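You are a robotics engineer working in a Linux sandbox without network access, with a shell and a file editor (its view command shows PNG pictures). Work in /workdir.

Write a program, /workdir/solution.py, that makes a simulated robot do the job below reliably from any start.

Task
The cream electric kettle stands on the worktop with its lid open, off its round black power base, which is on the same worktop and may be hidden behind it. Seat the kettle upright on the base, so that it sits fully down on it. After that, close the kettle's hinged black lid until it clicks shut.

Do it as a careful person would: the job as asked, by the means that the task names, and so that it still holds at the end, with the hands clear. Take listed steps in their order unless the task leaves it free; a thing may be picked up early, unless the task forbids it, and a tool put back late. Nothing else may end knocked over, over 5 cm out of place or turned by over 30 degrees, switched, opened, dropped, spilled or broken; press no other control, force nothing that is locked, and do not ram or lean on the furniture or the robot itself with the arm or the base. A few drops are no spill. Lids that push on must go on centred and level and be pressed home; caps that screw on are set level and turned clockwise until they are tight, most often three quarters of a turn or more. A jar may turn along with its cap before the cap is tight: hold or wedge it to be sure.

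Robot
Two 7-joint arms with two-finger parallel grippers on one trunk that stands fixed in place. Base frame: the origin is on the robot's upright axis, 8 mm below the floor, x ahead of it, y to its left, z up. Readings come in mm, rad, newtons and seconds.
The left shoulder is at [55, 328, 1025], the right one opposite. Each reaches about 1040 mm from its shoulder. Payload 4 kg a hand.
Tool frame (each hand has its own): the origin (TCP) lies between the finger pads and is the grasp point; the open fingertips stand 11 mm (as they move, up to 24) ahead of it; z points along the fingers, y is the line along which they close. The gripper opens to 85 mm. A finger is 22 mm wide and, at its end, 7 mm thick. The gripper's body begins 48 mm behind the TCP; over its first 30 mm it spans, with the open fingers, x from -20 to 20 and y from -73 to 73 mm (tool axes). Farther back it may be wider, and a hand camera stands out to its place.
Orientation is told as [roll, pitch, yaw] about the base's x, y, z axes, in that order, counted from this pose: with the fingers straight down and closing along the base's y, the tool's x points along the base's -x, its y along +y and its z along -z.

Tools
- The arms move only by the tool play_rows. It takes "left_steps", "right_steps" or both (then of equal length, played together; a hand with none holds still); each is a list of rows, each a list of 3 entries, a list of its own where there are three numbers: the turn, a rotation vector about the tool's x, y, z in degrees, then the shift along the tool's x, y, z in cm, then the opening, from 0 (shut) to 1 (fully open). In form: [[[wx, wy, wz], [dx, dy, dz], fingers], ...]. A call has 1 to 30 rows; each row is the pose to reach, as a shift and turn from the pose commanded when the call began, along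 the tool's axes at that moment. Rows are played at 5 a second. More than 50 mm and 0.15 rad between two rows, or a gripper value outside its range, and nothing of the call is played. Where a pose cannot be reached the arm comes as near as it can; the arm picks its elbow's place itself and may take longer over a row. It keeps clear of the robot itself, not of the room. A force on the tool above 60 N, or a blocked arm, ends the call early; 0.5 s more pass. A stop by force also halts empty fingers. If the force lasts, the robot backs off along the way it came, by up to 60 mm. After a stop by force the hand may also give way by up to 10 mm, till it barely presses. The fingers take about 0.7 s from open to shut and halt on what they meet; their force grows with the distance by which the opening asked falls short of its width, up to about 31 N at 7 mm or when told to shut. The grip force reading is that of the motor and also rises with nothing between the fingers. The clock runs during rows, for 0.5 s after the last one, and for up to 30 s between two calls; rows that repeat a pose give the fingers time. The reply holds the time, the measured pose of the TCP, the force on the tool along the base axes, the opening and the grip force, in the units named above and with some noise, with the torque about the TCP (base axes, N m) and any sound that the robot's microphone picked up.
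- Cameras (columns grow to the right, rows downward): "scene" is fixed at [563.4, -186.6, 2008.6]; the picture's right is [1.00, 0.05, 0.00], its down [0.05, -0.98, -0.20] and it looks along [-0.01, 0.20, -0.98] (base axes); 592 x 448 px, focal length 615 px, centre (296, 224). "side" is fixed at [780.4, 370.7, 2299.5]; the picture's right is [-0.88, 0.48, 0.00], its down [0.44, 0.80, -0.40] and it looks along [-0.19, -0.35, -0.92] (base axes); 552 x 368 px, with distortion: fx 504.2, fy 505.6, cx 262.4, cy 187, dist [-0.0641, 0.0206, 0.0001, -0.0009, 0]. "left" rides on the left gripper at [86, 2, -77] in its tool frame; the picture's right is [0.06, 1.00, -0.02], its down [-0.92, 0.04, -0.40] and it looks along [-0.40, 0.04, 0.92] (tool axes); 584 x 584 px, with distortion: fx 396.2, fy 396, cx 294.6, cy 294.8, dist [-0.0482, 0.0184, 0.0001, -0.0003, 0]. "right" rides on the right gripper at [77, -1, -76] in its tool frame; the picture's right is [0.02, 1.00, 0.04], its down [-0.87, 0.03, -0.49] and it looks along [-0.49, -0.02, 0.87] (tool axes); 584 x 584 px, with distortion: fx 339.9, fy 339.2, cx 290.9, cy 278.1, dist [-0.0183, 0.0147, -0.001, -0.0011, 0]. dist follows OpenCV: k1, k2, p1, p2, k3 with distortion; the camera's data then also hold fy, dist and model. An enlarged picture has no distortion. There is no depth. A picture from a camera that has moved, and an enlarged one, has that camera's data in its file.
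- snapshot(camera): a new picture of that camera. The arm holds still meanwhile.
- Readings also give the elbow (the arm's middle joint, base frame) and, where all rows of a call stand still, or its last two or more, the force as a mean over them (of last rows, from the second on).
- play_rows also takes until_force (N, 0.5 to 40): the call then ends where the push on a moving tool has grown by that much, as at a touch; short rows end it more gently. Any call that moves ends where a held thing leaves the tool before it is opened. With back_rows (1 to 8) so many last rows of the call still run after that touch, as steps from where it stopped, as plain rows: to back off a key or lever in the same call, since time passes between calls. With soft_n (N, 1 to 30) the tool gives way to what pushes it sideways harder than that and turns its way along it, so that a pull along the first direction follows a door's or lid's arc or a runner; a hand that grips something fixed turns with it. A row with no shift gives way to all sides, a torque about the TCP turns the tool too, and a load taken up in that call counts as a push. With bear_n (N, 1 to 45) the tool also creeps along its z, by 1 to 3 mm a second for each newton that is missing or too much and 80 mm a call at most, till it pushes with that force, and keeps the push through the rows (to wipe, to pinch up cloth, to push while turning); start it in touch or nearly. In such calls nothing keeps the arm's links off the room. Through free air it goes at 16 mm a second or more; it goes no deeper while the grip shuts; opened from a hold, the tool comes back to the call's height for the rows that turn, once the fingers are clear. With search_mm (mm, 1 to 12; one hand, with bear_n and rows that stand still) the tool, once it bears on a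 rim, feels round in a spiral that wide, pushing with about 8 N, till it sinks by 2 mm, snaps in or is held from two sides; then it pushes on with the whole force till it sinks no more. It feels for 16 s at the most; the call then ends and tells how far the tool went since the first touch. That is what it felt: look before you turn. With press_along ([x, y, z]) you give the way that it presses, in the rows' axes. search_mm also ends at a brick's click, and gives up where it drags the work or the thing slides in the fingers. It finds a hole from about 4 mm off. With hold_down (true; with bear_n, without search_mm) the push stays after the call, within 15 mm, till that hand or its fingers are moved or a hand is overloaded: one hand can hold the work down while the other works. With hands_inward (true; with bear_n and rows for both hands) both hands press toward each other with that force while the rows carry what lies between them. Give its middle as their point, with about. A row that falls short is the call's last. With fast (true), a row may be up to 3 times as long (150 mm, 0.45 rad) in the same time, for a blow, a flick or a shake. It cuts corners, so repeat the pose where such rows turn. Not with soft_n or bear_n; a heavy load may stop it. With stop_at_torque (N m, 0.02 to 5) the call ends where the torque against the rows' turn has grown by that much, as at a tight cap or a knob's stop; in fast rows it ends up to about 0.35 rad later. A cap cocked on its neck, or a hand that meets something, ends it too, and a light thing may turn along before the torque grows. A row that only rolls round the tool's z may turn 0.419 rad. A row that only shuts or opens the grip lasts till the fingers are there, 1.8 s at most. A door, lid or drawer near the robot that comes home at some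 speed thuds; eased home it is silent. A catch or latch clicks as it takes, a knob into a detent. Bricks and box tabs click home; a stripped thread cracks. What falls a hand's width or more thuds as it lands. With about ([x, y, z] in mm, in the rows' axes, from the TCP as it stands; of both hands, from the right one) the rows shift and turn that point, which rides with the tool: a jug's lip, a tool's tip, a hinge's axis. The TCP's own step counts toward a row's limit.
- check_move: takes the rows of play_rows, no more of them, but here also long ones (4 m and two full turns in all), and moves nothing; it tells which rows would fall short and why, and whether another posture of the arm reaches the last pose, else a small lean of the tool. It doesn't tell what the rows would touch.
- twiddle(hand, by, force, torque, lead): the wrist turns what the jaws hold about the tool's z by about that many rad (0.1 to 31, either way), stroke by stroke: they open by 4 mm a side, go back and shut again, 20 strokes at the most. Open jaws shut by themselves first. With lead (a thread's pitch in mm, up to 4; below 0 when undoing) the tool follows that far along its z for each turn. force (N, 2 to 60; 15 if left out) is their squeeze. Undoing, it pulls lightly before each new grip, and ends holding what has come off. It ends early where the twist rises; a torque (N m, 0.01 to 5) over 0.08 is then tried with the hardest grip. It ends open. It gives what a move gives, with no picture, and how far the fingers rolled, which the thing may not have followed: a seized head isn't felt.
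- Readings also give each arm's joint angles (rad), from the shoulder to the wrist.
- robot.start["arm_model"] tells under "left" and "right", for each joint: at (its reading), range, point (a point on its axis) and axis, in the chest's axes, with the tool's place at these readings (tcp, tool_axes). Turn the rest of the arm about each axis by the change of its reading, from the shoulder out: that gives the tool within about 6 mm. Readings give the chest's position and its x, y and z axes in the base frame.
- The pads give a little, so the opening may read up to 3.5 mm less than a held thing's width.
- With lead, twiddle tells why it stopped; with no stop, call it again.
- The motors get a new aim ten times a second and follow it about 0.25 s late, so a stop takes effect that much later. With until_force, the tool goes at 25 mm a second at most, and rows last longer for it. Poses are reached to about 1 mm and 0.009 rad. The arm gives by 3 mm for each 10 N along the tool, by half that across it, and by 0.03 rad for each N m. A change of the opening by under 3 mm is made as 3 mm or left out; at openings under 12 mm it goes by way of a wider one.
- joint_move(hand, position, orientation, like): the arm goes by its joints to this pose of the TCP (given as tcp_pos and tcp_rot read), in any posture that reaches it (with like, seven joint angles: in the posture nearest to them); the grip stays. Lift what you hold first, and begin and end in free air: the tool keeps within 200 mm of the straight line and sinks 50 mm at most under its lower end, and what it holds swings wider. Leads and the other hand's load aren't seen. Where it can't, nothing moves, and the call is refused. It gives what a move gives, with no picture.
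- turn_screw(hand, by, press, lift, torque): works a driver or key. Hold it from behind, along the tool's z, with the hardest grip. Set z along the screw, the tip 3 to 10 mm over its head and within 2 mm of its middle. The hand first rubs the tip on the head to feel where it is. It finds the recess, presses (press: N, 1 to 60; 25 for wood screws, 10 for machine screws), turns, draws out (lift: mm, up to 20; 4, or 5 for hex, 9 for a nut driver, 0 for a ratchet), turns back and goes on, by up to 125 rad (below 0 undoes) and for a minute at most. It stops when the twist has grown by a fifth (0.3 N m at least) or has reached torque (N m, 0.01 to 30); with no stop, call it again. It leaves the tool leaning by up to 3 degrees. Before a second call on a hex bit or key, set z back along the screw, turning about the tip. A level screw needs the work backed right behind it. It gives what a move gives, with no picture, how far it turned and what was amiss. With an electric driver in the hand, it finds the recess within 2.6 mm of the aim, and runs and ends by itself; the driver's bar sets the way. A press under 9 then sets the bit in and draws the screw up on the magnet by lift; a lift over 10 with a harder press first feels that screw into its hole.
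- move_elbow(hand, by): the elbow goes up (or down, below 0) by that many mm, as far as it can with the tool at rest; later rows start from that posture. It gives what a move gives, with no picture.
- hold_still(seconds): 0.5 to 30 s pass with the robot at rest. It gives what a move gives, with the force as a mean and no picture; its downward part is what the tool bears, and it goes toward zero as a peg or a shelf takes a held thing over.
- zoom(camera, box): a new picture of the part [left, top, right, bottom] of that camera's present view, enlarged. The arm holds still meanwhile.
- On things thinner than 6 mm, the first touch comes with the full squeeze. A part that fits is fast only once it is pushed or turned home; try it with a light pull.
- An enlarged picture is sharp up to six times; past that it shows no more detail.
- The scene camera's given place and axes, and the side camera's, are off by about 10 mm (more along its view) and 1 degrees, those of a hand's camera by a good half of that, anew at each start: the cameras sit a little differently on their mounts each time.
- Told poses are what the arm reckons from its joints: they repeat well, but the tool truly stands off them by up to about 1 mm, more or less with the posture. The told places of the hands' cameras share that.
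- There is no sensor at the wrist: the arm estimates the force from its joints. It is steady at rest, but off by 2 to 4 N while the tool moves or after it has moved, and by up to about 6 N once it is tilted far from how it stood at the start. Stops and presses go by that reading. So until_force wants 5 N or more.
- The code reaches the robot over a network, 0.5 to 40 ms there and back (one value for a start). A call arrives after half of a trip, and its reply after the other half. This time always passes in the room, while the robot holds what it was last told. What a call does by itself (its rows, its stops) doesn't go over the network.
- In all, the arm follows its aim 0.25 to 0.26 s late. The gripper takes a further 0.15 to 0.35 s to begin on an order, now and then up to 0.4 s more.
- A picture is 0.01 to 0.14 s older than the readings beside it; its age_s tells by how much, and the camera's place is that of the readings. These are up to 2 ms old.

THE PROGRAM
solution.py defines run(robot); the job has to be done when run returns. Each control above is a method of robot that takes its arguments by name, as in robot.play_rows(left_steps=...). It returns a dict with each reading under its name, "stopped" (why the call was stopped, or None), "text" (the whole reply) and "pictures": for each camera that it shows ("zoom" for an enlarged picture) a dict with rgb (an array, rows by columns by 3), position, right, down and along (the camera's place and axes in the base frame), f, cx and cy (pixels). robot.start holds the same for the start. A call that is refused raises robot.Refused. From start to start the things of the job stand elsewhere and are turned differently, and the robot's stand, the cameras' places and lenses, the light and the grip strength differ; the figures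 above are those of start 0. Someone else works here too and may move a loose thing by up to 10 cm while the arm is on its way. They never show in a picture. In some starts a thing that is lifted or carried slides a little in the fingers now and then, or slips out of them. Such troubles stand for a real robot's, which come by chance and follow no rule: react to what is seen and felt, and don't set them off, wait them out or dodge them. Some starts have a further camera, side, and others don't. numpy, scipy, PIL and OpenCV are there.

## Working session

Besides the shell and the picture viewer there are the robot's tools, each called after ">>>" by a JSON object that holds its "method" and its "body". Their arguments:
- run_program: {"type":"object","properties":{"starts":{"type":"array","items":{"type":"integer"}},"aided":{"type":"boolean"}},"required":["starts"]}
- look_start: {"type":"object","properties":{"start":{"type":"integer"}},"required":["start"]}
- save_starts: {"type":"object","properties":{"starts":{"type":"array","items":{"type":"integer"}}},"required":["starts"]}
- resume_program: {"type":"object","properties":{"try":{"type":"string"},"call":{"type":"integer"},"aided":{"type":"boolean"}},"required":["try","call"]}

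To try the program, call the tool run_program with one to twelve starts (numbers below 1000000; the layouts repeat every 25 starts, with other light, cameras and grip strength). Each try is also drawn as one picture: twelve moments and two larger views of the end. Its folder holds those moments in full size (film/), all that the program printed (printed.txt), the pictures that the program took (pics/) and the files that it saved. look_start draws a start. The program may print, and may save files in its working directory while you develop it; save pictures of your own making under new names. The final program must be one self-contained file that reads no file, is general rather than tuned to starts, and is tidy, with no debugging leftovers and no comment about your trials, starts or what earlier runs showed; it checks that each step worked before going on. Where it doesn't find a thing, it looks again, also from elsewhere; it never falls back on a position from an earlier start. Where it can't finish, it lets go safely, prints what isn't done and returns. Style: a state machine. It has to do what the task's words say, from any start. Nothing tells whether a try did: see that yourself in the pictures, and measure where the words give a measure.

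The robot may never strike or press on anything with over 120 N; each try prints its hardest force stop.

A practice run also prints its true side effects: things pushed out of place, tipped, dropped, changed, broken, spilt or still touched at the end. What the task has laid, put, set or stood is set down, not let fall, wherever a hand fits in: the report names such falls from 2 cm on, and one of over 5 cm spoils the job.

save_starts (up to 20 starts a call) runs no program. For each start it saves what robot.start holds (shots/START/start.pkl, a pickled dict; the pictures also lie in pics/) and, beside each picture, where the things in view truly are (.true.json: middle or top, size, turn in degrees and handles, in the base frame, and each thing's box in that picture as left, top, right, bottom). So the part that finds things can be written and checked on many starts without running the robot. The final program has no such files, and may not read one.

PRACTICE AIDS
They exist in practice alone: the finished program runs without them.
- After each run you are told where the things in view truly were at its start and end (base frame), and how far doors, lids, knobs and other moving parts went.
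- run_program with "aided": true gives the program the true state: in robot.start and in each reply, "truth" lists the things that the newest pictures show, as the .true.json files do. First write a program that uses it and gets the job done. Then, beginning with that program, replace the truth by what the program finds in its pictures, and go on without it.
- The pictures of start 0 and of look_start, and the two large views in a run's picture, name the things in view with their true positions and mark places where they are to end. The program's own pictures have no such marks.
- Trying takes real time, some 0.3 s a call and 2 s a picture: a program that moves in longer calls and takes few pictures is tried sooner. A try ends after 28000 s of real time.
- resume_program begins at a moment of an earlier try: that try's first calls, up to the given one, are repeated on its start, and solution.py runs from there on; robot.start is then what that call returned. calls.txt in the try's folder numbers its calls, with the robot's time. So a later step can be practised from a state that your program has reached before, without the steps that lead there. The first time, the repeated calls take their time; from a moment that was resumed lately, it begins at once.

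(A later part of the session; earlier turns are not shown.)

```bash
cd /workdir && cat src/d_sight.py
```

```text
# ------------------------------------------------------------------- sight

USUAL_WORKTOP = 908.0  # 90 cm over the floor; the pictures give the true height
SEARCH_SPACE = [(430, 1090), (-300, 300), (0, 290)]
SEARCH_TILES = [(x, y) for x in (600, 900) for y in (-150, 150)]
TILE = 300.0
BEARINGS = 12
REACHES = (4, 4, 3, 3, 3), (12, 8, 5, 4, 3, 3)  # how far edges are sought in each round of two fits
STRONG_EDGE, WEAK_EDGE = 0.16, 0.035  # steps in light at dark pieces and at pale ones
STEPS = np.linspace(0, 2 * STRONG_EDGE, 256)
# How much a step of each size speaks for or against a pale outline, and a dark one.
VOTES = np.array([0.5 * (np.minimum(STEPS / (2 * WEAK_EDGE), 1) - 0.6), STEPS / STEPS[-1] - 0.35])
LEAST_POINTS, LEAST_SHARES = 20, np.array([0.45, 0.55, 0.4])  # of an outline that must meet an edge

# A chord of the seat: the bearing and distance of its middle from the base's, and how plainly it shows.
Cord = namedtuple("Cord", "bearing distance plainness")
Fit = namedtuple("Fit", "layout learnt doubt borne_out score")
# Points on an outline: the corners that each lies between, its share of the way, its piece,
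# the picture's direction from dark to light, and whether a dark piece lies on one side.
Outline = namedtuple("Outline", "ends share piece normal dark")


def chosen(outline, keep):
    return Outline(*[column[keep] for column in outline])


def spots(outline, corners):
    first, second = corners[outline.ends.T]
    return first + outline.share[:, None] * (second - first)


def nudge(change):
    """The pose that a shift and a rotation vector make."""
    pose = np.eye(4)
    pose[:3, :3], pose[:3, 3] = Rotation.from_rotvec(np.radians(change[3:])).as_matrix(), change[:3]
    return pose


def camera_pose(picture):
    pose = frame(picture["position"])
    axes = np.column_stack([picture["right"], picture["down"], picture["along"]])
    pose[:3, :3] = Rotation.from_matrix(axes).as_matrix()
    return pose


class View:
    """One enlarged picture, and what it says about outlines."""

    def __init__(self, camera, picture, error, robot_balls, middle):
        self.camera, self.told = camera, camera_pose(picture)
        self.pose = self.told @ nudge(error)
        self.focal, self.centre = picture["f"], np.array([picture["cx"], picture["cy"]]) - 0.5
        self.scale = self.focal / np.linalg.norm(middle - self.pose[:3, 3])
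        grey = cv2.GaussianBlur(np.mean(picture["rgb"], axis=2, dtype=np.float32), (0, 0), 0.8)
        self.light = np.sqrt((grey + 4) / np.float32(np.percentile(grey, 85) + 4))
        self.size = np.array(grey.shape[::-1])
        self.clear = self.past(robot_balls)
        self.edges = self.edge_maps()

    def project(self, points):
        local = (points - self.pose[:3, 3]) @ self.pose[:3, :3]
        depth = np.maximum(local[..., 2], 1.0)
        return self.centre + self.focal * local[..., :2] / depth[..., None], depth

    def rays(self, pixels):
        return np.insert((pixels - self.centre) / self.focal, 2, 1.0, axis=-1) @ self.pose[:3, :3].T

    def cells(self, pixels):
        """Rows and columns of pixels; those outside the picture go to its rim."""
        whole = np.clip(np.rint(pixels), 0, self.size - 1).astype(int)
        return whole[..., 1], whole[..., 0]

    def past(self, balls):
        """A mask of the pixels that look past all these balls, less the picture's rim."""
        grid = np.stack(np.meshgrid(*[np.arange(1.5, n, 4) for n in self.size]), axis=-1)
        toward, radius = balls[:, :3] - self.pose[:3, 3], balls[:, 3] + 3
        grazing = np.sum(toward ** 2, axis=1) - radius ** 2
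        hidden = np.any(unit(self.rays(grid)) @ toward[grazing > 0].T > np.sqrt(grazing[grazing > 0]), axis=-1)
        clear = cv2.resize(np.uint8(~hidden), tuple(self.size.tolist()), interpolation=cv2.INTER_NEAREST)
        return np.pad(clear[4:-4, 4:-4], 4)

    def edge_maps(self):
        """For each bearing and pixel, the greatest step in light near it, as an index of STEPS."""
        light = cv2.GaussianBlur(self.light, (0, 0), 1.0)
        slopes = [cv2.Sobel(light, cv2.CV_32F, *order, scale=0.5) for order in ((1, 0), (0, 1))]
        step, bearing = cv2.cartToPolar(*slopes)
        step = cv2.convertScaleAbs(step, alpha=1 / STEPS[1])
        width = 2 * int(np.clip(round(4 * self.scale), 1, 8)) + 1
        disc = cv2.getStructuringElement(cv2.MORPH_ELLIPSE, (width, width))
        return np.array([cv2.blur(cv2.dilate(step * (np.cos(bearing - turn) > 0.92), disc), (3, 3))
                         for turn in np.arange(BEARINGS, dtype=np.float32) * 2 * np.pi / BEARINGS])

    def streaks(self):
        """A mask of the pixels on or beside something as thin as a cord."""
        grey = np.uint8(np.minimum(250 * self.light, 255))
        fine, coarse = cv2.GaussianBlur(grey, (0, 0), 0.8 * self.scale), cv2.medianBlur(grey, int(12 * self.scale) | 1)
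        return cv2.dilate(cv2.absdiff(fine, coarse), np.ones((int(4 * self.scale) + 1,) * 2)) > 5

    def outline(self, shapes, layout, owners, spacing):
        """Points where these things should show an edge, as far as they do not hide each other."""
        corners = shapes.placed(layout)
        pixels, depth = self.project(corners)
        ends, shares = [np.empty((0, 2), int)], [np.empty(0)]
        for piece in np.flatnonzero(np.isin(shapes.owner, owners) & (shapes.shade != VAGUE)):
            own = np.flatnonzero(shapes.piece == piece)
            if depth[own].min() > 20:
                hull = own[cv2.convexHull(np.float32(pixels[own]), returnPoints=False).ravel()]
                sides = np.column_stack([hull, np.roll(hull, -1)])
                lengths = np.linalg.norm(pixels[sides[:, 1]] - pixels[hull], axis=1) * depth[hull] / self.focal
                run = np.append(0, np.cumsum(lengths))
                marks = np.interp(np.arange(spacing / 2, run[-1] - 0.01, spacing), run, np.arange(len(run)))
                ends.append(sides[marks.astype(int)])
                shares.append(marks % 1)
        ends = np.vstack(ends)
        outward = unit(pixels[ends[:, 1]] - pixels[ends[:, 0]])[:, ::-1] * (1, -1)
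        line = Outline(ends, np.concatenate(shares), shapes.piece[ends[:, 0]], outward, None)
        at, far = self.project(spots(line, corners))
        beside = self.rays(at + outward * (1.5 * self.focal / far)[:, None])
        piece, hit = shapes.first_hit(layout, owners, self.pose[:3, 3], beside)
        inner, outer = shapes.shade[line.piece], np.where(np.isfinite(hit), shapes.shade[piece], PALE)
        line = line._replace(normal=outward * outer[:, None], dark=inner != outer)
        return chosen(line, (hit > far - 2) & (outer != VAGUE) & (np.maximum(inner, outer) == PALE))

    def support(self, line, points):
        """How well the picture bears out an outline, for each set of places of its points."""
        bearing = np.rint(np.arctan2(line.normal[:, 1], line.normal[:, 0]) / (2 * np.pi) * BEARINGS).astype(int)
        rows, columns = self.cells(self.project(points)[0])
        either_way = bearing, np.where(line.dark, bearing, bearing + BEARINGS // 2)
        step = np.maximum(*[self.edges[way % BEARINGS, rows, columns] for way in either_way])
        return np.sum(VOTES[line.dark.astype(int), step] * self.clear[rows, columns], axis=-1)

    def nearest_edges(self, line, points, reach):
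        """The pixel of the edge within reach of each point, and whether there is one."""
        at, far = self.project(points)
        across = line.normal * (self.focal / far)[:, None]
        marks = np.arange(-reach - 2, reach + 2.1, 0.5)
        light = 0
        for aside in (-1.2, 0, 1.2):
            path = (at + aside * across[:, ::-1] * (1, -1))[:, None] + marks[:, None] * across[:, None]
            light = light + map_coordinates(self.light, [path[..., 1], path[..., 0]], order=1, mode="nearest") / 3
        step = gaussian_filter1d(light, 1.2, axis=1, order=1, mode="nearest") * 7
        step = np.where(line.dark[:, None], step / STRONG_EDGE, np.abs(step) / WEAK_EDGE)
        before, here, after = step[:, 3:-5], step[:, 4:-4], step[:, 5:-3]
        peaks = (here >= before) & (here > after) & (here > 0.5)
        worth = peaks * np.minimum(here, 3.0) * (1 - 0.6 * (marks[4:-4] / reach) ** 2)
        best = np.arange(len(at)), worth.argmax(axis=1)
        fine = (after - before)[best] / np.maximum(2 * (2 * here - before - after)[best], 1e-6)
        found = peaks[best]
        return at + (found * (marks[4:-4][best[1]] + 0.5 * fine))[:, None] * across, found


class Sight:
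    """Keeps track of kettle, lid and base, and learns each camera's error as it goes."""

    def __init__(self, robot, arms):
        self.robot, self.arms, self.shapes = robot, arms, Shapes()
        self.cameras = dict(robot.start["pictures"])
        self.mounts = {arm.side: (arm, np.linalg.inv(arm.pose) @ camera_pose(self.cameras[arm.side]))
                       for arm in arms}
        spread = [[3.5] * 3 + [0.4] * 3 if camera in self.mounts else [8, 8, 14] + [0.8] * 3
                  for camera in self.cameras]
        # What is learnt: the worktop's height, then six numbers for each camera.
        self.learnt = np.append(USUAL_WORKTOP, np.zeros(6 * len(self.cameras)))
        self.doubt = np.diag(np.append(25.0, spread) ** 2)
        self.layout = self.first = self.cord = None
        self.last_views = []

    def error(self, learnt, camera):
        return learnt[1:].reshape(-1, 6)[list(self.cameras).index(camera)]

    def drift(self, views):
        """The doubt added since the last look: a camera that has moved errs a little differently."""
        still = [view.camera for view, last in itertools.product(views, self.last_views)
                 if steps(view.told, last.told, 1.0, 0.2) == 1]
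        spread = [np.repeat((0.1, 0.01) if camera in still else (0.5, 0.05), 3) for camera in self.cameras]
        return np.diag(np.append(0.1, spread) ** 2)

    def correct(self, views, learnt):
        for view in views:
            view.pose = view.told @ nudge(self.error(learnt, view.camera))

    def views(self, region):
        """An enlarged picture of these points from each camera that faces them."""
        balls, views = np.vstack([arm.balls() for arm in self.arms]), []
        for camera, picture in self.cameras.items():
            arm, mount = self.mounts.get(camera, (None, None))
            local = apply(np.linalg.inv(arm.pose @ mount if arm else camera_pose(picture)), region)
            pixels = picture["f"] * local[:, :2] / np.maximum(local[:, 2:], 1.0) + (picture["cx"], picture["cy"])
            low, high = np.clip([pixels.min(axis=0) - 12, pixels.max(axis=0) + 12], 0, picture["rgb"].shape[1::-1])
            if np.all(high - low > 30) and local[:, 2].max() > 0:
                shot = self.robot.zoom(camera=camera, box=[int(edge) for edge in (*low, *high)])
                views.append(View(camera, shot["pictures"]["zoom"], self.error(self.learnt, camera),
                                  balls, region.mean(axis=0)))
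        return views

    def sweep(self, views, guesses, owners):
        """Slide each guess over its tile; give the best, its shift, and each view's own further shift."""
        marks = np.arange(-TILE / 2 - 18, TILE / 2 + 19, 8)
        shifts = np.stack(np.meshgrid(marks, marks, 0.0), axis=-1)
        slack = 3 if self.layout is None else 1
        best = (-np.inf,)
        for guess in guesses:
            corners, sheets = self.shapes.placed(guess), []
            for view in views:
                line = view.outline(self.shapes, guess, owners, 14.0)
                sheets.append(view.support(line, spots(line, corners) + shifts))
            total = sum(maximum_filter(sheet, 2 * slack + 1) + 0.1 * sheet for sheet in sheets)
            if total.max() > best[0]:
                best = total.max(), guess, shifts.reshape(-1, 3)[total.argmax()], sheets
        _, guess, shift, sheets = best
        further = shifts.reshape(-1, 3) - shift
        near = np.abs(further).max(axis=1) <= 8 * slack + 1
        return guess, shift, [further[near][sheet.ravel()[near].argmax()] for sheet in sheets]

    def search(self, views, expected, lid):
        """A rough layout from no knowledge but that the things are in front of the robot."""
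        height = self.learnt[0]
        guesses = [Layout(np.zeros(3), frame((x, y, height), yaw), lid)
                   for x, y in SEARCH_TILES for yaw in range(0, 360, 12)]
        layout, shift, kettle_shifts = self.sweep(views, guesses + [expected] * bool(expected), (KETTLE, LID))
        layout = layout._replace(kettle=shifted(layout.kettle, shift))
        guesses = [layout._replace(base=np.array([x, y, height])) for x, y in SEARCH_TILES]
        layout, shift, base_shifts = self.sweep(views, guesses, (BASE,))
        return layout._replace(base=layout.base + shift), np.stack([base_shifts, kettle_shifts, kettle_shifts], 1)

    def jiggle(self, views, guess):
        """Shift and tilt the kettle to where the pictures bear it out best."""
        choices = np.array(list(itertools.product((0, -1, 1), repeat=6))) * np.repeat([1, 0.5], 3)
        for stride in (10, 7, 7, 4, 4, 2):
            middle = guess.kettle @ frame((30, 0, 140))
            moves = middle @ np.array([nudge(stride * choice) for choice in choices]) @ np.linalg.inv(middle)
            corners, total = self.shapes.placed(guess), 0
            for view in views:
                line = view.outline(self.shapes, guess, (BASE, KETTLE, LID), 10.0)
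                line = chosen(line, self.shapes.owner[line.piece] != BASE)
                points = spots(line, corners) @ moves[:, :3, :3].transpose(0, 2, 1) + moves[:, None, :3, 3]
                total = total + view.support(line, points)
            guess = guess._replace(kettle=moves[np.argmax(total)] @ guess.kettle)
        return guess

    def guesses(self, views, expected):
        """Layouts near the expected one; in a hand the kettle may have swung about its handle's top bar."""
        yield self.jiggle(views, expected)
        yield expected
        for yaw in (18, -18):
            yield self.jiggle(views, expected._replace(kettle=expected.kettle @ frame(TOP_BAR, yaw) @ frame(-TOP_BAR)))

    def lid_support(self, views, layout):
        corners, total, count = self.shapes.placed(layout), 0, 1
        for view in views:
            line = view.outline(self.shapes, layout, (KETTLE, LID), 6.0)
            line = chosen(line, self.shapes.owner[line.piece] == LID)
            total, count = total + view.support(line, spots(line, corners)), count + len(line.piece)
        return total / count

    def match(self, view, layout, reach, shifts=np.zeros((3, 3))):
        """The outline points that a view shows, the edge found for each, and whether one was."""
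        line = view.outline(self.shapes, layout, (BASE, KETTLE, LID), 4.0)
        points = spots(line, self.shapes.placed(layout)) + shifts[self.shapes.owner[line.piece]]
        shown = view.clear[view.cells(view.project(points)[0])] > 0
        line = chosen(line, shown)
        return (line, *view.nearest_edges(line, points[shown], reach))

    def misses(self, views, matches, layout):
        """How far each outline point lies from its edge."""
        corners, misses = self.shapes.placed(layout), []
        for view, (line, edge, _) in zip(views, matches):
            at, far = view.project(spots(line, corners))
            misses.append(np.sum((at - edge) * line.normal, axis=1) * far / view.focal)
        return np.concatenate(misses)

    def fit(self, views, guess, standing, shifts, reaches):
        """Fit the things, the worktop's height and the cameras' errors to the edges."""
        def unpack(state):
            self.correct(views, state[9:])
            kettle = guess.kettle @ nudge(state[2:8])
            if standing:
                kettle = frame((*kettle[:2, 3], state[9]), angles(kettle)[0])
            return Layout(np.append(guess.base[:2] + state[:2], state[9]), kettle, guess.lid + state[8])

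        state = prior = np.append(np.zeros(9), self.learnt)
        firmness = np.linalg.inv(block_diag(np.diag([20.0 ** 2] * 8 + [4.0 ** 2]), self.doubt + self.drift(views)))
        shifts = np.zeros((len(views), 3, 3)) if shifts is None else shifts
        for reach in reaches:
            layout = unpack(state)
            matches = [self.match(view, layout, reach, shift) for view, shift in zip(views, shifts)]
            shifts = np.zeros_like(shifts)
            trust = np.concatenate([found * np.where(line.dark, 0.4, 0.05) for line, _, found in matches])
            miss = self.misses(views, matches, layout)
            slopes = np.array([(self.misses(views, matches, unpack(state + change)) - miss) / 0.01
                               for change in 0.01 * np.eye(len(state))])
            weight = trust
            for _ in range(6):
                normal = (slopes * weight) @ slopes.T + firmness
                change = np.linalg.solve(normal, firmness @ (prior - state) - (slopes * weight) @ miss)
                weight = trust / (1 + ((miss + change @ slopes) / (0.25 * reach)) ** 2)
            state = state + change
        layout = unpack(state)
        close = (trust > 0) & (np.abs(self.misses(views, matches, layout)) < 1.5)
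        owner = np.concatenate([np.where(line.dark, self.shapes.owner[line.piece], -1) for line, _, _ in matches])
        counts = np.array([(close[owner == thing].sum(), np.sum(owner == thing)) for thing in (BASE, KETTLE, LID)])
        borne_out = counts[:, 0] >= np.maximum(LEAST_POINTS, LEAST_SHARES * counts[:, 1])
        score = np.sum(counts @ (1, -0.5)) - (state - prior) @ firmness @ (state - prior)
        return Fit(layout, state[9:], np.linalg.inv(normal)[9:, 9:], borne_out, score)

    def settle(self, views, guess, standing, shifts=None):
        """Refine a guess, and keep it if the pictures bear out every thing."""
        def best_fit(lid):
            fits = [self.fit(views, guess._replace(lid=lid), standing, shifts, reaches) for reaches in REACHES]
            return max(fits, key=lambda fit: fit.score)

        # The dark mouth looks much like a lid that is down, so the upright lid is tried first.
        fit = best_fit(LID_OPEN)
        if not fit.borne_out[LID]:
            fit = best_fit(max(np.arange(LID_RESTING, LID_OPEN + 6, 6),
                               key=lambda angle: self.lid_support(views, fit.layout._replace(lid=angle))))
        if fit.borne_out.all():
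            self.layout, self.learnt, self.doubt = fit[:3]
            self.first, self.last_views = self.first or fit.layout, views
        self.correct(views, self.learnt)
        return fit.borne_out.all()

    def look(self, expected, standing):
        """Find the things where they are expected or else anywhere; tell whether they were found."""
        if expected:
            corners = self.shapes.placed(expected._replace(lid=LID_OPEN))
            views = self.views(np.vstack([corners + shift for shift in 25 * np.vstack([np.eye(3), -np.eye(3)])]))
            for guess in self.guesses(views, expected) if views else ():
                if self.settle(views, guess, standing):
                    return True
        views = self.views(np.array(list(itertools.product(*SEARCH_SPACE))) + self.learnt[0] * UP)
        for lid in (LID_OPEN, LID_RESTING) if views else ():
            guess, shifts = self.search(views, expected, lid)
            if self.layout:
                guess, shifts = self.jiggle(views, guess), None
            if self.settle(views, guess, standing, shifts):
                return True
        return False

    def likeliest_cord(self, views):
        """The line across the seat on which these views agree best that a cord lies there."""
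        self.correct(views, self.learnt)
        base, bearings, distances = self.layout.base, np.arange(0, 360, 4), np.arange(0, 67, 3)
        chords = np.stack(np.meshgrid(distances, np.arange(-64, 65, 8), np.arange(22, 47, 5), indexing="ij"), -1)
        points = np.array([apply(frame(base, bearing), chords) for bearing in bearings])
        shown, streaked = 1.0, 0.0
        for view in views:
            eye, cells = view.pose[:3, 3], view.cells(view.project(points)[0])
            behind = eye + (points - eye) * (base[2] + SEAT_HEIGHT - eye[2]) / (points - eye)[..., 2:]
            clear = (view.clear & view.past(kettle_balls(self.layout)))[cells]
            clear = clear * (np.linalg.norm((behind - base)[..., :2], axis=-1) < 70)
            shown, streaked = shown + clear, streaked + clear * view.streaks()[cells]
        inside = np.linalg.norm(chords[:, :, 0, :2], axis=-1) < 70
        plainness = np.sum((streaked / shown).max(axis=-1) * inside, axis=-1) / (inside.sum(axis=-1) + 6)
        turn, out = np.unravel_index(plainness.argmax(), plainness.shape)
        return Cord(bearings[turn], distances[out], plainness.max())
```

```bash
cd /workdir && cat src/e_plan.py
```

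```text
# ---------------------------------------------------------------- planning

HOOK_OPENING, LOOSE_OPENING = 50.0, 39.0
STANDOFF = 100.0
FIRST_LIFT, TURN_LIFT = 12.0, 15.0
CARRY_LIFT, CORD_LIFT, ARCH_LIFT = RIM_HEIGHT + 13.0, RIM_HEIGHT + 23.0, RIM_HEIGHT + 48.0
RUN_IN = 90.0
BASE_BERTH = 225.0  # from the kettle's axis to the base's, so that its switch misses the rim
CORD_BERTH = 88.0  # from the kettle's axis to a cord that its foot must miss
SHOULDER_STRENGTH = 36.3  # N m
# Poses of the left hand (place, yaw, pitch, roll) that overlook the worktop; it waits in the first.
LOOKOUTS = [((430, 270, 1290), -42, 20, 0), ((430, 320, 1220), -60, 24, 70),
            ((400, 210, 1260), -22, 27, -70), ((470, 210, 1400), -38, 35, 0)]

# Angles between fingers and bar at which the hand fits, and how well each holds.
HOOKS = {70: 38, 82: 35, 94: 27, 104: 20, 110: 8}
# The kettle's weight would cock the jaws on the bar, so they are shut already cocked by as much.
COCKED = frame(TOP_BAR, pitch=11) @ frame(-TOP_BAR)

# A way to move the kettle: the hand's pose in its frame, where it ends, the elbow's swing there,
# whether that is on the base, and a cord that is in the way.
Move = namedtuple("Move", "worth arm grip goal swing onto_base cord", defaults=(None, 0, False, None))


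def lookout(arm, number=0):
    place, yaw, pitch, roll = LOOKOUTS[number]
    return frame(np.multiply(place, (1, arm.sign, 1)), yaw * arm.sign, pitch, roll * arm.sign)


def hook(offset):
    """The hand on the handle's top bar, in the kettle's frame, jaws closing vertically.

    At offset 0 the fingers would point along the bar; the camera is on the outer side.
    """
    bar = TOP_BAR + (0.3 * max(0.0, abs(offset) - 90), 0, 0)
    return frame(bar, 180 + offset, 0, -90 * np.sign(offset)) @ frame((-5, 0, 0))


def entry(kettle, move):
    """The hand's pose in the handle before it is cocked."""
    return kettle @ np.linalg.inv(COCKED) @ move.grip


def arrival(move):
    """Where the kettle comes down: at the goal, or beside a cord that lies across it."""
    if move.cord is None:
        return move.goal
    return shifted(move.goal, apply(frame(yaw=move.cord.bearing), (move.cord.distance - CORD_BERTH, 0, 0)))


def gate(move):
    """Where the kettle has ended its turn and the elbow swings aside; its arrival, if it need not."""
    toward = unit((move.goal[:3, 3] - move.arm.shoulder) * (1, 1, 0))
    return shifted(arrival(move), -RUN_IN * toward * bool(move.swing))


def backed(pose, by):
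    return pose @ frame((-by, 0, 0))


def upright(pose, height):
    return frame((*pose[:2, 3], height), angles(pose)[0])


def droop(kettle):
    """How far the lowest point of the kettle's foot lies under its middle."""
    return -TOE[0] * np.sin(np.radians(lean(kettle)))


def ball_gap(a, b):
    return np.min(np.linalg.norm(a[:, None, :3] - b[:, :3], axis=2) - a[:, 3:] - b[:, 3])


class Planner:
    """Chooses grips and ways that the arms can manage without meeting anything."""

    def __init__(self, arms, sight):
        self.arms, self.sight = arms, sight
        self.waiting = {arm: arm.balls(arm.posture(lookout(arm))) for arm in arms}

    def solids(self):
        """Boxes to keep out of: all but the lane in which kettle and base were found."""
        far, top = np.inf, self.sight.learnt[0]
        if self.sight.layout is None:
            return [((520, -far, -far), (far, far, top + 360))]
        kettle, base = self.sight.first.kettle[:3, 3], self.sight.first.base
        back = max(base[0] + 100, self.sight.layout.base[0] + 100, kettle[0] + 350)
        return [((420, -far, -far), (base[0] - 190, far, top + 40)),
                ((420, -far, -far), (far, far, top - 20)),
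                ((590, -far, -far), (far, min(kettle[1] - 185, base[1] - 150), top + 360)),
                ((base[0] - 20, base[1] + 150, -far), (far, far, top + 190)),
                ((back, -far, -far), (far, far, far))]

    def room(self, arm, joints, layout):
        """The least gap from an arm in this posture to the solids, the other arm and the layout's kettle."""
        balls = arm.balls(joints)
        others = [waiting for other, waiting in self.waiting.items() if other is not arm]
        gaps = [np.linalg.norm(balls[:, :3] - np.clip(balls[:, :3], low, high), axis=1) - balls[:, 3]
                for low, high in self.solids()]
        return min(np.min(gaps), ball_gap(balls, np.vstack(others + ([kettle_balls(layout)] if layout else []))))

    def ease(self, arm, poses, swing=0.0, layout=None):
        """How easily an arm holds all these poses, up to 40; not above 0 where it cannot."""
        least = min(40.0, *[arm.spare_reach(pose) - 6.0 for pose in poses])
        for pose in poses:
            joints = arm.posture(pose, swing) if least > 0 else None
            if joints is None:
                return 0.0
            play = np.minimum(joints - arm.range[:, 0], arm.range[:, 1] - joints)[[0, 1, 4, 5, 6]].min()
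            least = min(least, 200 * (play - 0.1), 200 * (-joints[5] - 0.1), 2 * self.room(arm, joints, layout))
        return least

    def leg(self, arm, a, b, gap):
        """Hops from a to b that keep that gap, or None."""
        count = steps(a, b, 150, 35)
        hops, before = [], arm.joints if a is arm.aim else arm.posture(a)
        for share in np.arange(1, count + 1) / count:
            pose = between(a, b, share)
            joints = arm.posture(pose)
            if joints is None or any(self.room(arm, posture, self.sight.layout) < gap
                                     for posture in np.linspace(before, joints, 8)[1:]):
                return None
            hops.append((pose, joints))
            before = joints
        return hops

    def route(self, arm, goal):
        """Hops that take an empty hand to the goal."""
        def exits(pose):
            return [[], [backed(pose, 100)], [shifted(pose, 120 * UP)], [shifted(backed(pose, 100), 220 * UP)],
                    [shifted(pose, (-60, 90 * arm.sign, 110)), shifted(pose, (-200, 190 * arm.sign, 170))]]

        joints = arm.posture(goal)
        if joints is None:
            raise Setback("the %s arm cannot reach its goal" % arm.side)
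        room = min(self.room(arm, posture, self.sight.layout) for posture in (arm.joints, joints))
        ways = [[arm.aim] + out + middle + into[::-1] + [goal]
                for out, middle, into in itertools.product(exits(arm.aim), ([], [lookout(arm)]), exits(goal))]
        ways.sort(key=lambda way: sum(apart(a, b)[0] + 30 for a, b in zip(way, way[1:])))
        for gap, way in itertools.product(np.unique(np.minimum(room - 3, (8, 25)))[::-1], ways):
            legs = list(itertools.takewhile(bool, (self.leg(arm, a, b, gap) for a, b in zip(way, way[1:]))))
            if len(legs) == len(way) - 1:
                return sum(legs, [])
        raise Setback("the %s arm has no free way" % arm.side)

    def spare_strength(self, move, kettle, swing):
        joints = move.arm.posture(kettle @ move.grip, swing)
        return 0.0 if joints is None else SHOULDER_STRENGTH - move.arm.shoulder_torque(joints, kettle[:3, 3])

    def margin(self, move):
        """How easily the arm bears the kettle where the move ends; not above 0 where it cannot."""
        places = move.goal, arrival(move)
        if move.worth <= 0 or self.ease(move.arm, [place @ move.grip for place in places], move.swing) <= 0:
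            return 0.0
        return 22 * min(self.spare_strength(move, place, move.swing) for place in places)

    def handling(self, move, kettle):
        """The move, worth no more than taking or leaving the kettle there with its grip is easy."""
        inside = entry(kettle, move)
        way_in = self.ease(move.arm, [inside, backed(inside, STANDOFF)], move.swing)
        cocking = self.ease(move.arm, [kettle @ move.grip], move.swing)
        if kettle is not move.goal:
            cocking = max(cocking, 5.0)  # at a pinch the kettle can be taken with the jaws level
        return move._replace(worth=min(move.worth, way_in, cocking))

    def landings(self, hold):
        """Ways for this hold to end on the base; neither handle nor switch may point at the wall."""
        found = []
        for yaw in range(105, 241, 9):
            goal = frame(self.sight.layout.base + SEAT_HEIGHT * UP, yaw)
            # Far out, the shoulder bears the kettle only with the elbow swung aside.
            for swing in (0, 30, -30, 45, -45, 60, -60):
                move = self.handling(hold._replace(goal=goal, swing=swing, onto_base=True, cord=self.sight.cord), goal)
                margin, liking = self.margin(move), 1 - abs(yaw - 180) / 700 - abs(swing) / 400
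                found.append(move._replace(worth=min(move.worth, margin) * liking))
                if margin > 40:
                    break
        return [move for move in found if move.worth > 0]

    def best(self, start, moves):
        """The most worthy of these moves whose whole way from start is free, or None."""
        for move in sorted(moves, key=lambda move: -move.worth):
            way = [between(start, gate(move), share) @ move.grip for share in np.linspace(0.2, 1, 6)]
            if (move.worth > 0 and self.ease(move.arm, way) > 0 and self.spare_strength(move, gate(move), 0) > 0
                    and all(self.ease(move.arm, way[-1:], share * move.swing) > 0 for share in (0.5, 0.75, 1))):
                return move
        return None

    def new_landing(self, move, grip):
        """Another end for a move under way, for a kettle that now lies in the hand with this grip."""
        landings = [landing for landing in self.landings(move._replace(worth=40.0, grip=grip))
                    if self.handling(landing._replace(grip=move.grip), landing.goal).worth > 0]
        landing = self.best(self.sight.layout.kettle, landings)
        if landing is None:
            raise Setback("the base is out of reach as the kettle lies in the hand")
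        return landing._replace(grip=move.grip)

    def seating(self, start, holds, landings):
        picks = [self.handling(hold, start).worth for hold in holds]
        return self.best(start, [move._replace(worth=min(pick, move.worth) + 0.1 * max(pick, move.worth))
                                 for pick, moves in zip(picks, landings) if pick > 0 for move in moves])

    def next_move(self):
        """Onto the base if that is easy, else a turn on the worktop that makes it so."""
        start = self.sight.layout.kettle
        holds = [Move(worth, arm, COCKED @ hook(side * offset))
                 for arm in self.arms for offset, worth in HOOKS.items() for side in (1, -1)]
        landings = [self.landings(hold) for hold in holds]
        options = [self.seating(start, holds, landings)]
        if options[0] is None or options[0].worth < 15:
            picks = [self.handling(hold, start) for hold in holds]
            for yaw in range(75, 226, 15):
                turned = frame(self.turning_place(), yaw)
                turn = self.best(start, [self.handling(pick._replace(goal=turned), turned)
                                         for pick in picks if pick.worth > 0])
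                after = turn and self.seating(turned, holds, landings)
                if after:
                    options.append(turn._replace(worth=0.5 * min(turn.worth, after.worth) + 0.1 * after.worth))
        if not any(options):
            raise Setback("handle or base is out of reach")
        return max(filter(None, options), key=lambda move: move.worth)

    def turning_place(self):
        """Where the kettle stood at first, unless the base has come too near."""
        base, kettle, _ = self.sight.layout
        free = np.linalg.norm(self.sight.first.kettle[:3, 3] - base) > BASE_BERTH
        return upright(self.sight.first.kettle if free else kettle, base[2])[:3, 3]

    def stroke(self, strokes):
        """The arm and the stroke (a free hand pose and one on the lid) that suit each other best."""
        def worth(option):
            arm, (start, end) = option
            ease = min(self.ease(arm, [start], layout=self.sight.layout), self.ease(arm, [end]), 30.0)
            distance, turn = apart(arm.aim, start)
            return ease / (1 + distance / 2000 + turn / 1000)

        best = max(itertools.product(self.arms, strokes), key=worth)
        if worth(best) <= 0:
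            raise Setback("the lid is out of reach")
        return best
```

```bash
cd /workdir && cat src/f_job.py
```

```text
# --------------------------------------------------------------- the states

BAR_WIDTHS = (17.0, 37.0)
PLAIN_CORD, FAINT_CORD = 0.35, 0.2
CORD_STEP, MOST_DRAG = 15.0, 22.0
MOST_SETBACKS, MOST_STATES = 7, 150


class Job:
    """Each state is a method that acts, checks the result and returns the next state."""

    def __init__(self, robot):
        self.arms = [Arm(robot, side) for side in ("left", "right")]
        self.sight = Sight(robot, self.arms)
        self.planner = Planner(self.arms, self.sight)
        self.move = None       # the move for which a hand is at the handle
        self.grip = None       # that hand's pose in the kettle's frame, while it holds it
        self.legs = self.misfits = 0
        self.dragged = 0.0     # how the base has slid while its cord was pushed
        self.untouched = True  # till it is gripped, the kettle stands level on the worktop
        self.pressed = self.clicked = False

    # What the states share.

    @property
    def layout(self):
        return self.sight.layout

    @property
    def seated(self):
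        """Whatever holds up a kettle that stands within the rim makes it lean."""
        return self.layout is not None and self.sunk(6.5) and lean(self.layout.kettle) < 1.4

    @property
    def shut(self):
        return self.pressed and self.layout.lid < (8.0 if self.clicked else LID_RESTING / 2)

    @property
    def stuck(self):
        return np.linalg.norm(self.dragged) > MOST_DRAG

    @property
    def hooked(self):
        return np.linalg.norm(apply(self.layout.kettle, TOP_BAR) - self.move.arm.aim[:3, 3]) < 45

    def sunk(self, slack):
        """Whether the kettle's foot is within the base's rim, and nowhere further than that from the seat."""
        off = self.layout.kettle[:3, 3] - self.layout.base - SEAT_HEIGHT * UP
        return np.hypot(*off[:2]) < 1.6 * slack and abs(off[2]) + droop(self.layout.kettle) < slack

    def look(self, kettle=None):
        """Look at the things; where they are not found, look again from elsewhere with an idle hand."""
        expected = self.layout if kettle is None else self.layout._replace(kettle=kettle)
        idle = [arm for arm in self.arms if apart(arm.aim, lookout(arm))[0] < 140]
        for number in (3, 1, None):
            if self.sight.look(expected, self.untouched):
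                return
            for arm in idle if number else ():
                self.travel(arm, lookout(arm, number))
        raise Setback("kettle or base was not found")

    def travel(self, arm, goal):
        if steps(arm.aim, goal, 3, 2) > 1:
            for pose, joints in self.planner.route(arm, goal):
                arm.hop(pose, joints)

    def unmoved(self, before):
        """Look, and tell whether the kettle is still where it was."""
        self.look()
        return steps(before, self.layout.kettle, 12, 6) == 1

    def close_in(self, arm, goal):
        """Take a hand near the kettle, watching it; tell whether it stayed in place."""
        kettle = self.layout.kettle
        for other in self.arms:
            if other is not arm:
                self.travel(other, lookout(other))
        for pose, joints in self.planner.route(arm, goal):
            arm.hop(pose, joints)
            if apart(pose, goal)[0] < 200 and not self.unmoved(kettle):
                return False
        return True

    def bring(self, kettle, pace, **options):
        """Move the held kettle to this pose, then see how it lies in the hand."""
        arm = self.move.arm
        arm.brace()
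        done = arm.glide(kettle @ self.grip, pace, np.linalg.inv(self.grip), **options)
        self.look(arm.pose @ np.linalg.inv(self.grip))
        self.grip, loose = np.linalg.inv(self.layout.kettle) @ arm.aim, arm.width < BAR_WIDTHS[0]
        if loose and not (self.hooked and lean(self.layout.kettle) > 3):
            self.grip = None
            raise Setback("the kettle slipped out of the hand")
        if loose or steps(self.grip, self.move.grip, 24, 26) > 1:
            raise Setback("the kettle slid too far in the hand")
        return done

    def levelled(self, kettle, height):
        """The held kettle upright at this height; where the wrist would be at its stop, veered about its toe."""
        arm, level = self.move.arm, upright(kettle, height)
        veered = (level @ frame(TOE, veer * arm.sign) @ frame(-TOE) for veer in range(0, 41, 10))
        return next((pose for pose in veered if arm.posture(pose @ self.grip) is not None), level)

    def keep_course(self):
        """Keep the move's goal on the base; plan anew if that was moved or the kettle has swivelled awkwardly."""
        move, seat = self.move, self.layout.base + SEAT_HEIGHT * UP
        swivel = abs(wrap(angles(self.grip)[0] - angles(move.grip)[0]))
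        awkward = swivel > 6 and self.planner.margin(move._replace(grip=self.grip)) <= 0
        if awkward or (move.onto_base and np.linalg.norm(seat - move.goal[:3, 3]) > 10):
            move = self.planner.new_landing(move, self.grip)
        if move.onto_base:
            self.move = move._replace(goal=frame(seat, angles(move.goal)[0]))

    def let_go(self):
        """Open the hand and draw it out of the handle; tell whether the kettle was seen to stay behind."""
        arm, kettle = self.move.arm, self.layout.kettle
        if arm.opening < LOOSE_OPENING:
            arm.grip(LOOSE_OPENING)
        if self.grip is not None:
            kettle = arm.aim @ np.linalg.inv(self.grip)
            arm.glide(entry(kettle, self.move), 8)
            arm.grip(HOOK_OPENING)
        unladen = arm.load
        arm.glide(backed(arm.aim, STANDOFF), 10, until_force=14)
        seen = self.sight.look(self.layout._replace(kettle=kettle), self.untouched)
        if self.hooked if seen else arm.load > unladen + 4.5:
            arm.grip(0)
            self.grip = self.move.grip
            raise Setback("the hand caught in the handle")
        self.move = self.grip = None
        arm.swing(0)
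        return seen

    def set_down(self):
        """Stand the held kettle on the worktop, clear of the base; a cord that was pushed aside arches higher."""
        arm, base, about = self.move.arm, self.layout.base, np.linalg.inv(self.grip)
        rest = self.levelled(arm.aim @ about, base[2])
        if np.linalg.norm(rest[:3, 3] - base) < BASE_BERTH:
            rest[:2, 3] = base[:2] + BASE_BERTH * unit(self.sight.first.kettle[:2, 3] - base[:2])
            height = base[2] + (CARRY_LIFT if self.move.cord is None else ARCH_LIFT)
            arm.brace()
            for kettle in (arm.aim @ about, rest):
                arm.glide(self.levelled(kettle, height) @ self.grip, 10, about)
        arm.glide(shifted(rest, -UP) @ self.grip, 4, about, until_force=20)

    def withdraw(self):
        """Leave the kettle standing and take both hands clear."""
        if self.grip is not None:
            self.set_down()
        if self.move:
            self.let_go()
        for arm in self.arms:
            try:
                self.travel(arm, lookout(arm))
            except Setback:
                self.rear_up(arm)

    def rear_up(self, arm):
        """From any posture: raise the whole arm, then turn its wrist to face the worktop."""
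        raised = arm.joints
        raised[1] = min(raised[1], 0.0)
        for goal in (raised, arm.posture(lookout(arm))):
            count = int(np.ceil(np.abs(goal - arm.joints).max() / 1.1 - 0.05))
            for joints in np.linspace(arm.joints, goal, count + 1)[1:]:
                arm.hop(arm.forward(joints)[0], joints)

    # The states.

    def unfold(self):
        """Turn each wrist over, out at the side, so that the hand faces the worktop."""
        for arm in self.arms:
            if arm.aim[0, 3] > 380:
                arm.follow([shifted(arm.aim, (x, 0, 0)) for x in np.linspace(0, 370 - arm.aim[0, 3], 10)])
            arm.grip(HOOK_OPENING)
            self.rear_up(arm)
        return self.survey

    def survey(self):
        """Look from three pairs of places, which also shows how the cameras sit."""
        seen = []
        for number in (0, 1, 2, 3, 0, 1):
            for arm in self.arms:
                self.travel(arm, lookout(arm, number))
            if self.sight.look(self.layout, self.untouched):
                seen.append(self.sight.last_views)
            if len(seen) == 3:
                cord = self.sight.likeliest_cord(sum(seen, []))
                self.sight.cord = cord if cord.plainness > (FAINT_CORD if self.misfits else PLAIN_CORD) else None
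                return self.decide
        raise Setback("kettle or base was not found")

    def decide(self):
        """Choose the next step from what was last seen."""
        if not self.seated:
            return self.give_up if self.stuck else self.approach
        if self.layout.lid > 45:
            return self.tip_lid
        return self.finish if self.shut else self.press_lid

    def approach(self):
        """Choose a move, and take its hand to just before the handle."""
        move = self.planner.next_move()
        move.arm.grip(HOOK_OPENING)
        if not self.close_in(move.arm, backed(entry(self.layout.kettle, move), STANDOFF)) or self.seated:
            return self.decide
        self.move = move
        return self.grasp

    def grasp(self):
        """Put a finger through the handle and shut the jaws on its top bar."""
        arm = self.move.arm
        for gap in (45, 0):
            kettle = self.layout.kettle
            if not arm.glide(backed(entry(kettle, self.move), gap), until_force=12):
                raise Setback("the hand met something on its way into the handle")
            if not self.unmoved(kettle):
                return self.release
        self.untouched = False
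        arm.grip(LOOSE_OPENING)
        cocked = self.layout.kettle @ self.move.grip
        if arm.posture(cocked) is not None:
            arm.glide(cocked, 8)
        arm.grip(0)
        if not BAR_WIDTHS[0] < arm.width < BAR_WIDTHS[1]:
            raise Setback("the fingers missed the handle")
        self.grip, self.legs = np.linalg.inv(self.layout.kettle) @ arm.aim, 0
        return self.lift

    def lift(self):
        """Level the kettle just above where it stood, where it cannot tilt far while the grip beds in."""
        move, height = self.move, self.layout.kettle[2, 3] + droop(self.layout.kettle) + FIRST_LIFT
        too_far = self.planner.spare_strength(move, self.layout.kettle, 0) < 0
        if too_far and self.planner.ease(move.arm, [move.arm.aim], move.swing) > 0:
            move.arm.swing(move.swing)
        for _ in range(9):
            self.bring(self.levelled(self.layout.kettle, height), 4)
            if lean(self.layout.kettle) < 1.8:
                return self.carry
        raise Setback("the grip does not hold the kettle level")

    def carry(self):
        """One leg of the way: level and high enough first, then on toward the goal."""
        base, kettle, _ = self.layout
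        self.keep_course()
        height = base[2] + TURN_LIFT
        if self.move.onto_base or np.hypot(*(kettle[:2, 3] - base[:2])) < 190:
            height = base[2] + (CARRY_LIFT if self.move.cord is None else CORD_LIFT)
        here, hover = upright(kettle, height), upright(arrival(self.move), height)
        self.legs += 1
        tolerance = 2.0 + 0.15 * self.legs if self.move.onto_base else 12.0
        if steps(kettle, hover, tolerance, tolerance) == 1:
            return self.clear_cord if self.move.cord else self.lower
        if self.legs > 18:
            raise Setback("the kettle could not be brought over its place")
        if height - kettle[2, 3] + droop(kettle) > (7 if self.move.onto_base else TURN_LIFT):
            self.bring(self.levelled(kettle, height), 6)
            return self.carry
        if steps(here, hover, RUN_IN + 20, 10) > 1:
            hover = upright(gate(self.move), height)
        elif self.move.onto_base:
            self.move.arm.swing(self.move.swing)
        if not self.bring(between(here, hover, 1 / steps(here, hover, 70, 45)), 12):
            raise Setback("the arm was stopped while it carried the kettle")
        return self.carry

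    def clear_cord(self):
        """Dip the foot's edge into the seat beside the cord, and ease the cord out over the rim with it."""
        start, bearing = self.layout.kettle, self.move.cord.bearing
        yaw, place = angles(self.move.goal)[0], start[:2, 3]
        for _ in range(12):
            before = self.layout.base
            dipped = frame((*place, before[2] + RIM_HEIGHT + 2.0), bearing, 3.5) @ frame(yaw=yaw - bearing)
            self.bring(dipped, 3, until_force=16)
            base, kettle, _ = self.layout
            if np.linalg.norm(base - before) > 2 * CORD_STEP:
                raise Setback("the base was moved")
            off, self.dragged = base[:2] - kettle[:2, 3], self.dragged + base - before
            if np.hypot(*off) < 5.0 + 0.2 * np.linalg.norm(self.dragged):
                self.move = self.move._replace(goal=frame(base + SEAT_HEIGHT * UP, yaw))
                return self.lower
            if self.stuck:
                break
            place = kettle[:2, 3] + min(np.hypot(*off), CORD_STEP) * unit(off)
        self.bring(start, 4)
        raise Setback("the cord lies across the seat and does not give way")

    def lower(self):
        """Set the kettle down; on the base it must sink fully into the seat."""
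        goal = shifted(self.move.goal, -1.5 * UP)
        for _ in range(2):
            self.bring(goal, 4, until_force=20)
            if not self.move.onto_base or self.sunk(5.0):
                return self.release
            # With its foot pushed aside, the kettle hangs askew till the hand has followed it.
            goal = upright(self.layout.kettle, goal[2, 3])
        self.misfits += 1
        if self.misfits % 2 == 0:
            raise Setback("the kettle does not sit down on its base")
        return self.carry

    def release(self):
        return self.decide if self.let_go() else self.recover

    def tip_lid(self):
        """Push the upright lid from behind with the shut fingers, so that it swings down."""
        kettle = self.layout.kettle
        arm, (start, end) = self.planner.stroke(
            [[kettle @ frame((x, 0, 245), 180 + offset, pitch) @ frame((-15, 0, 0)) for x in (135, 25)]
             for offset in range(-90, 91, 15) for pitch in (10, 25)])
        arm.grip(0)
        if self.close_in(arm, start):
            arm.glide(end, 6, until_force=10)
            arm.glide(shifted(between(start, arm.aim, 0.8), 35 * UP))
            self.look()
            if self.layout.lid > 45:
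                raise Setback("the lid did not swing down")
        return self.decide

    def press_lid(self):
        """Bear down on the knob with the side of the shut fingers, harder each time, till it clicks."""
        def over(lid, height, yaw, pitch):
            knob = apply(frames(self.layout._replace(lid=lid))[LID], (KNOB_MIDDLE, 0, KNOB_PROFILE[-1][1]))
            return frame(knob + height * UP, yaw, pitch) @ frame((-8, 0, 11))

        arm, (start, end) = self.planner.stroke(
            [[over(self.layout.lid, 35, yaw, pitch), over(0, -4, yaw, pitch)]
             for yaw in range(-90, 46, 15) for pitch in (5, 15, 25)])
        arm.grip(0)
        if self.close_in(arm, start) and self.layout.lid < 45:
            arm.glide(end, 4, until_force=12)
            for force in (10, 16, 24, 33, 44):
                if arm.clicked:
                    break
                down = TOOL_AXES @ arm.aim[:3, :3].T @ -UP
                arm.follow([arm.aim] * 12, bear_n=force, press_along=down.tolist())
            self.pressed, self.clicked = True, arm.clicked
            arm.glide(start)
            self.look()
            if not self.shut:
                raise Setback("the lid did not click shut")
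        return self.decide

    def finish(self):
        """Take the hands clear, and see that the job still holds."""
        self.withdraw()
        self.look()
        return None if self.seated and self.shut else self.decide

    def recover(self):
        self.withdraw()
        return self.survey

    def give_up(self):
        self.withdraw()


def run(robot):
    """Run the states; after a setback, withdraw and look again, and after too many, give up."""
    job = Job(robot)
    state, setbacks = job.unfold, 0
    for count in itertools.count():
        if state is None or setbacks > MOST_SETBACKS + 2:
            break
        if setbacks >= MOST_SETBACKS or count >= MOST_STATES:
            state = job.give_up
        try:
            state = state()
        except (Setback, robot.Refused) as trouble:
            print("Setback in %s: %s" % (state.__name__, trouble))
            state, setbacks = job.recover, setbacks + 1
    print("The kettle is seated on its base." if job.seated else "Not done: the kettle is not seated on its base.")
    print("The lid is shut." if job.shut else "Not done: the lid has not clicked shut.")
```

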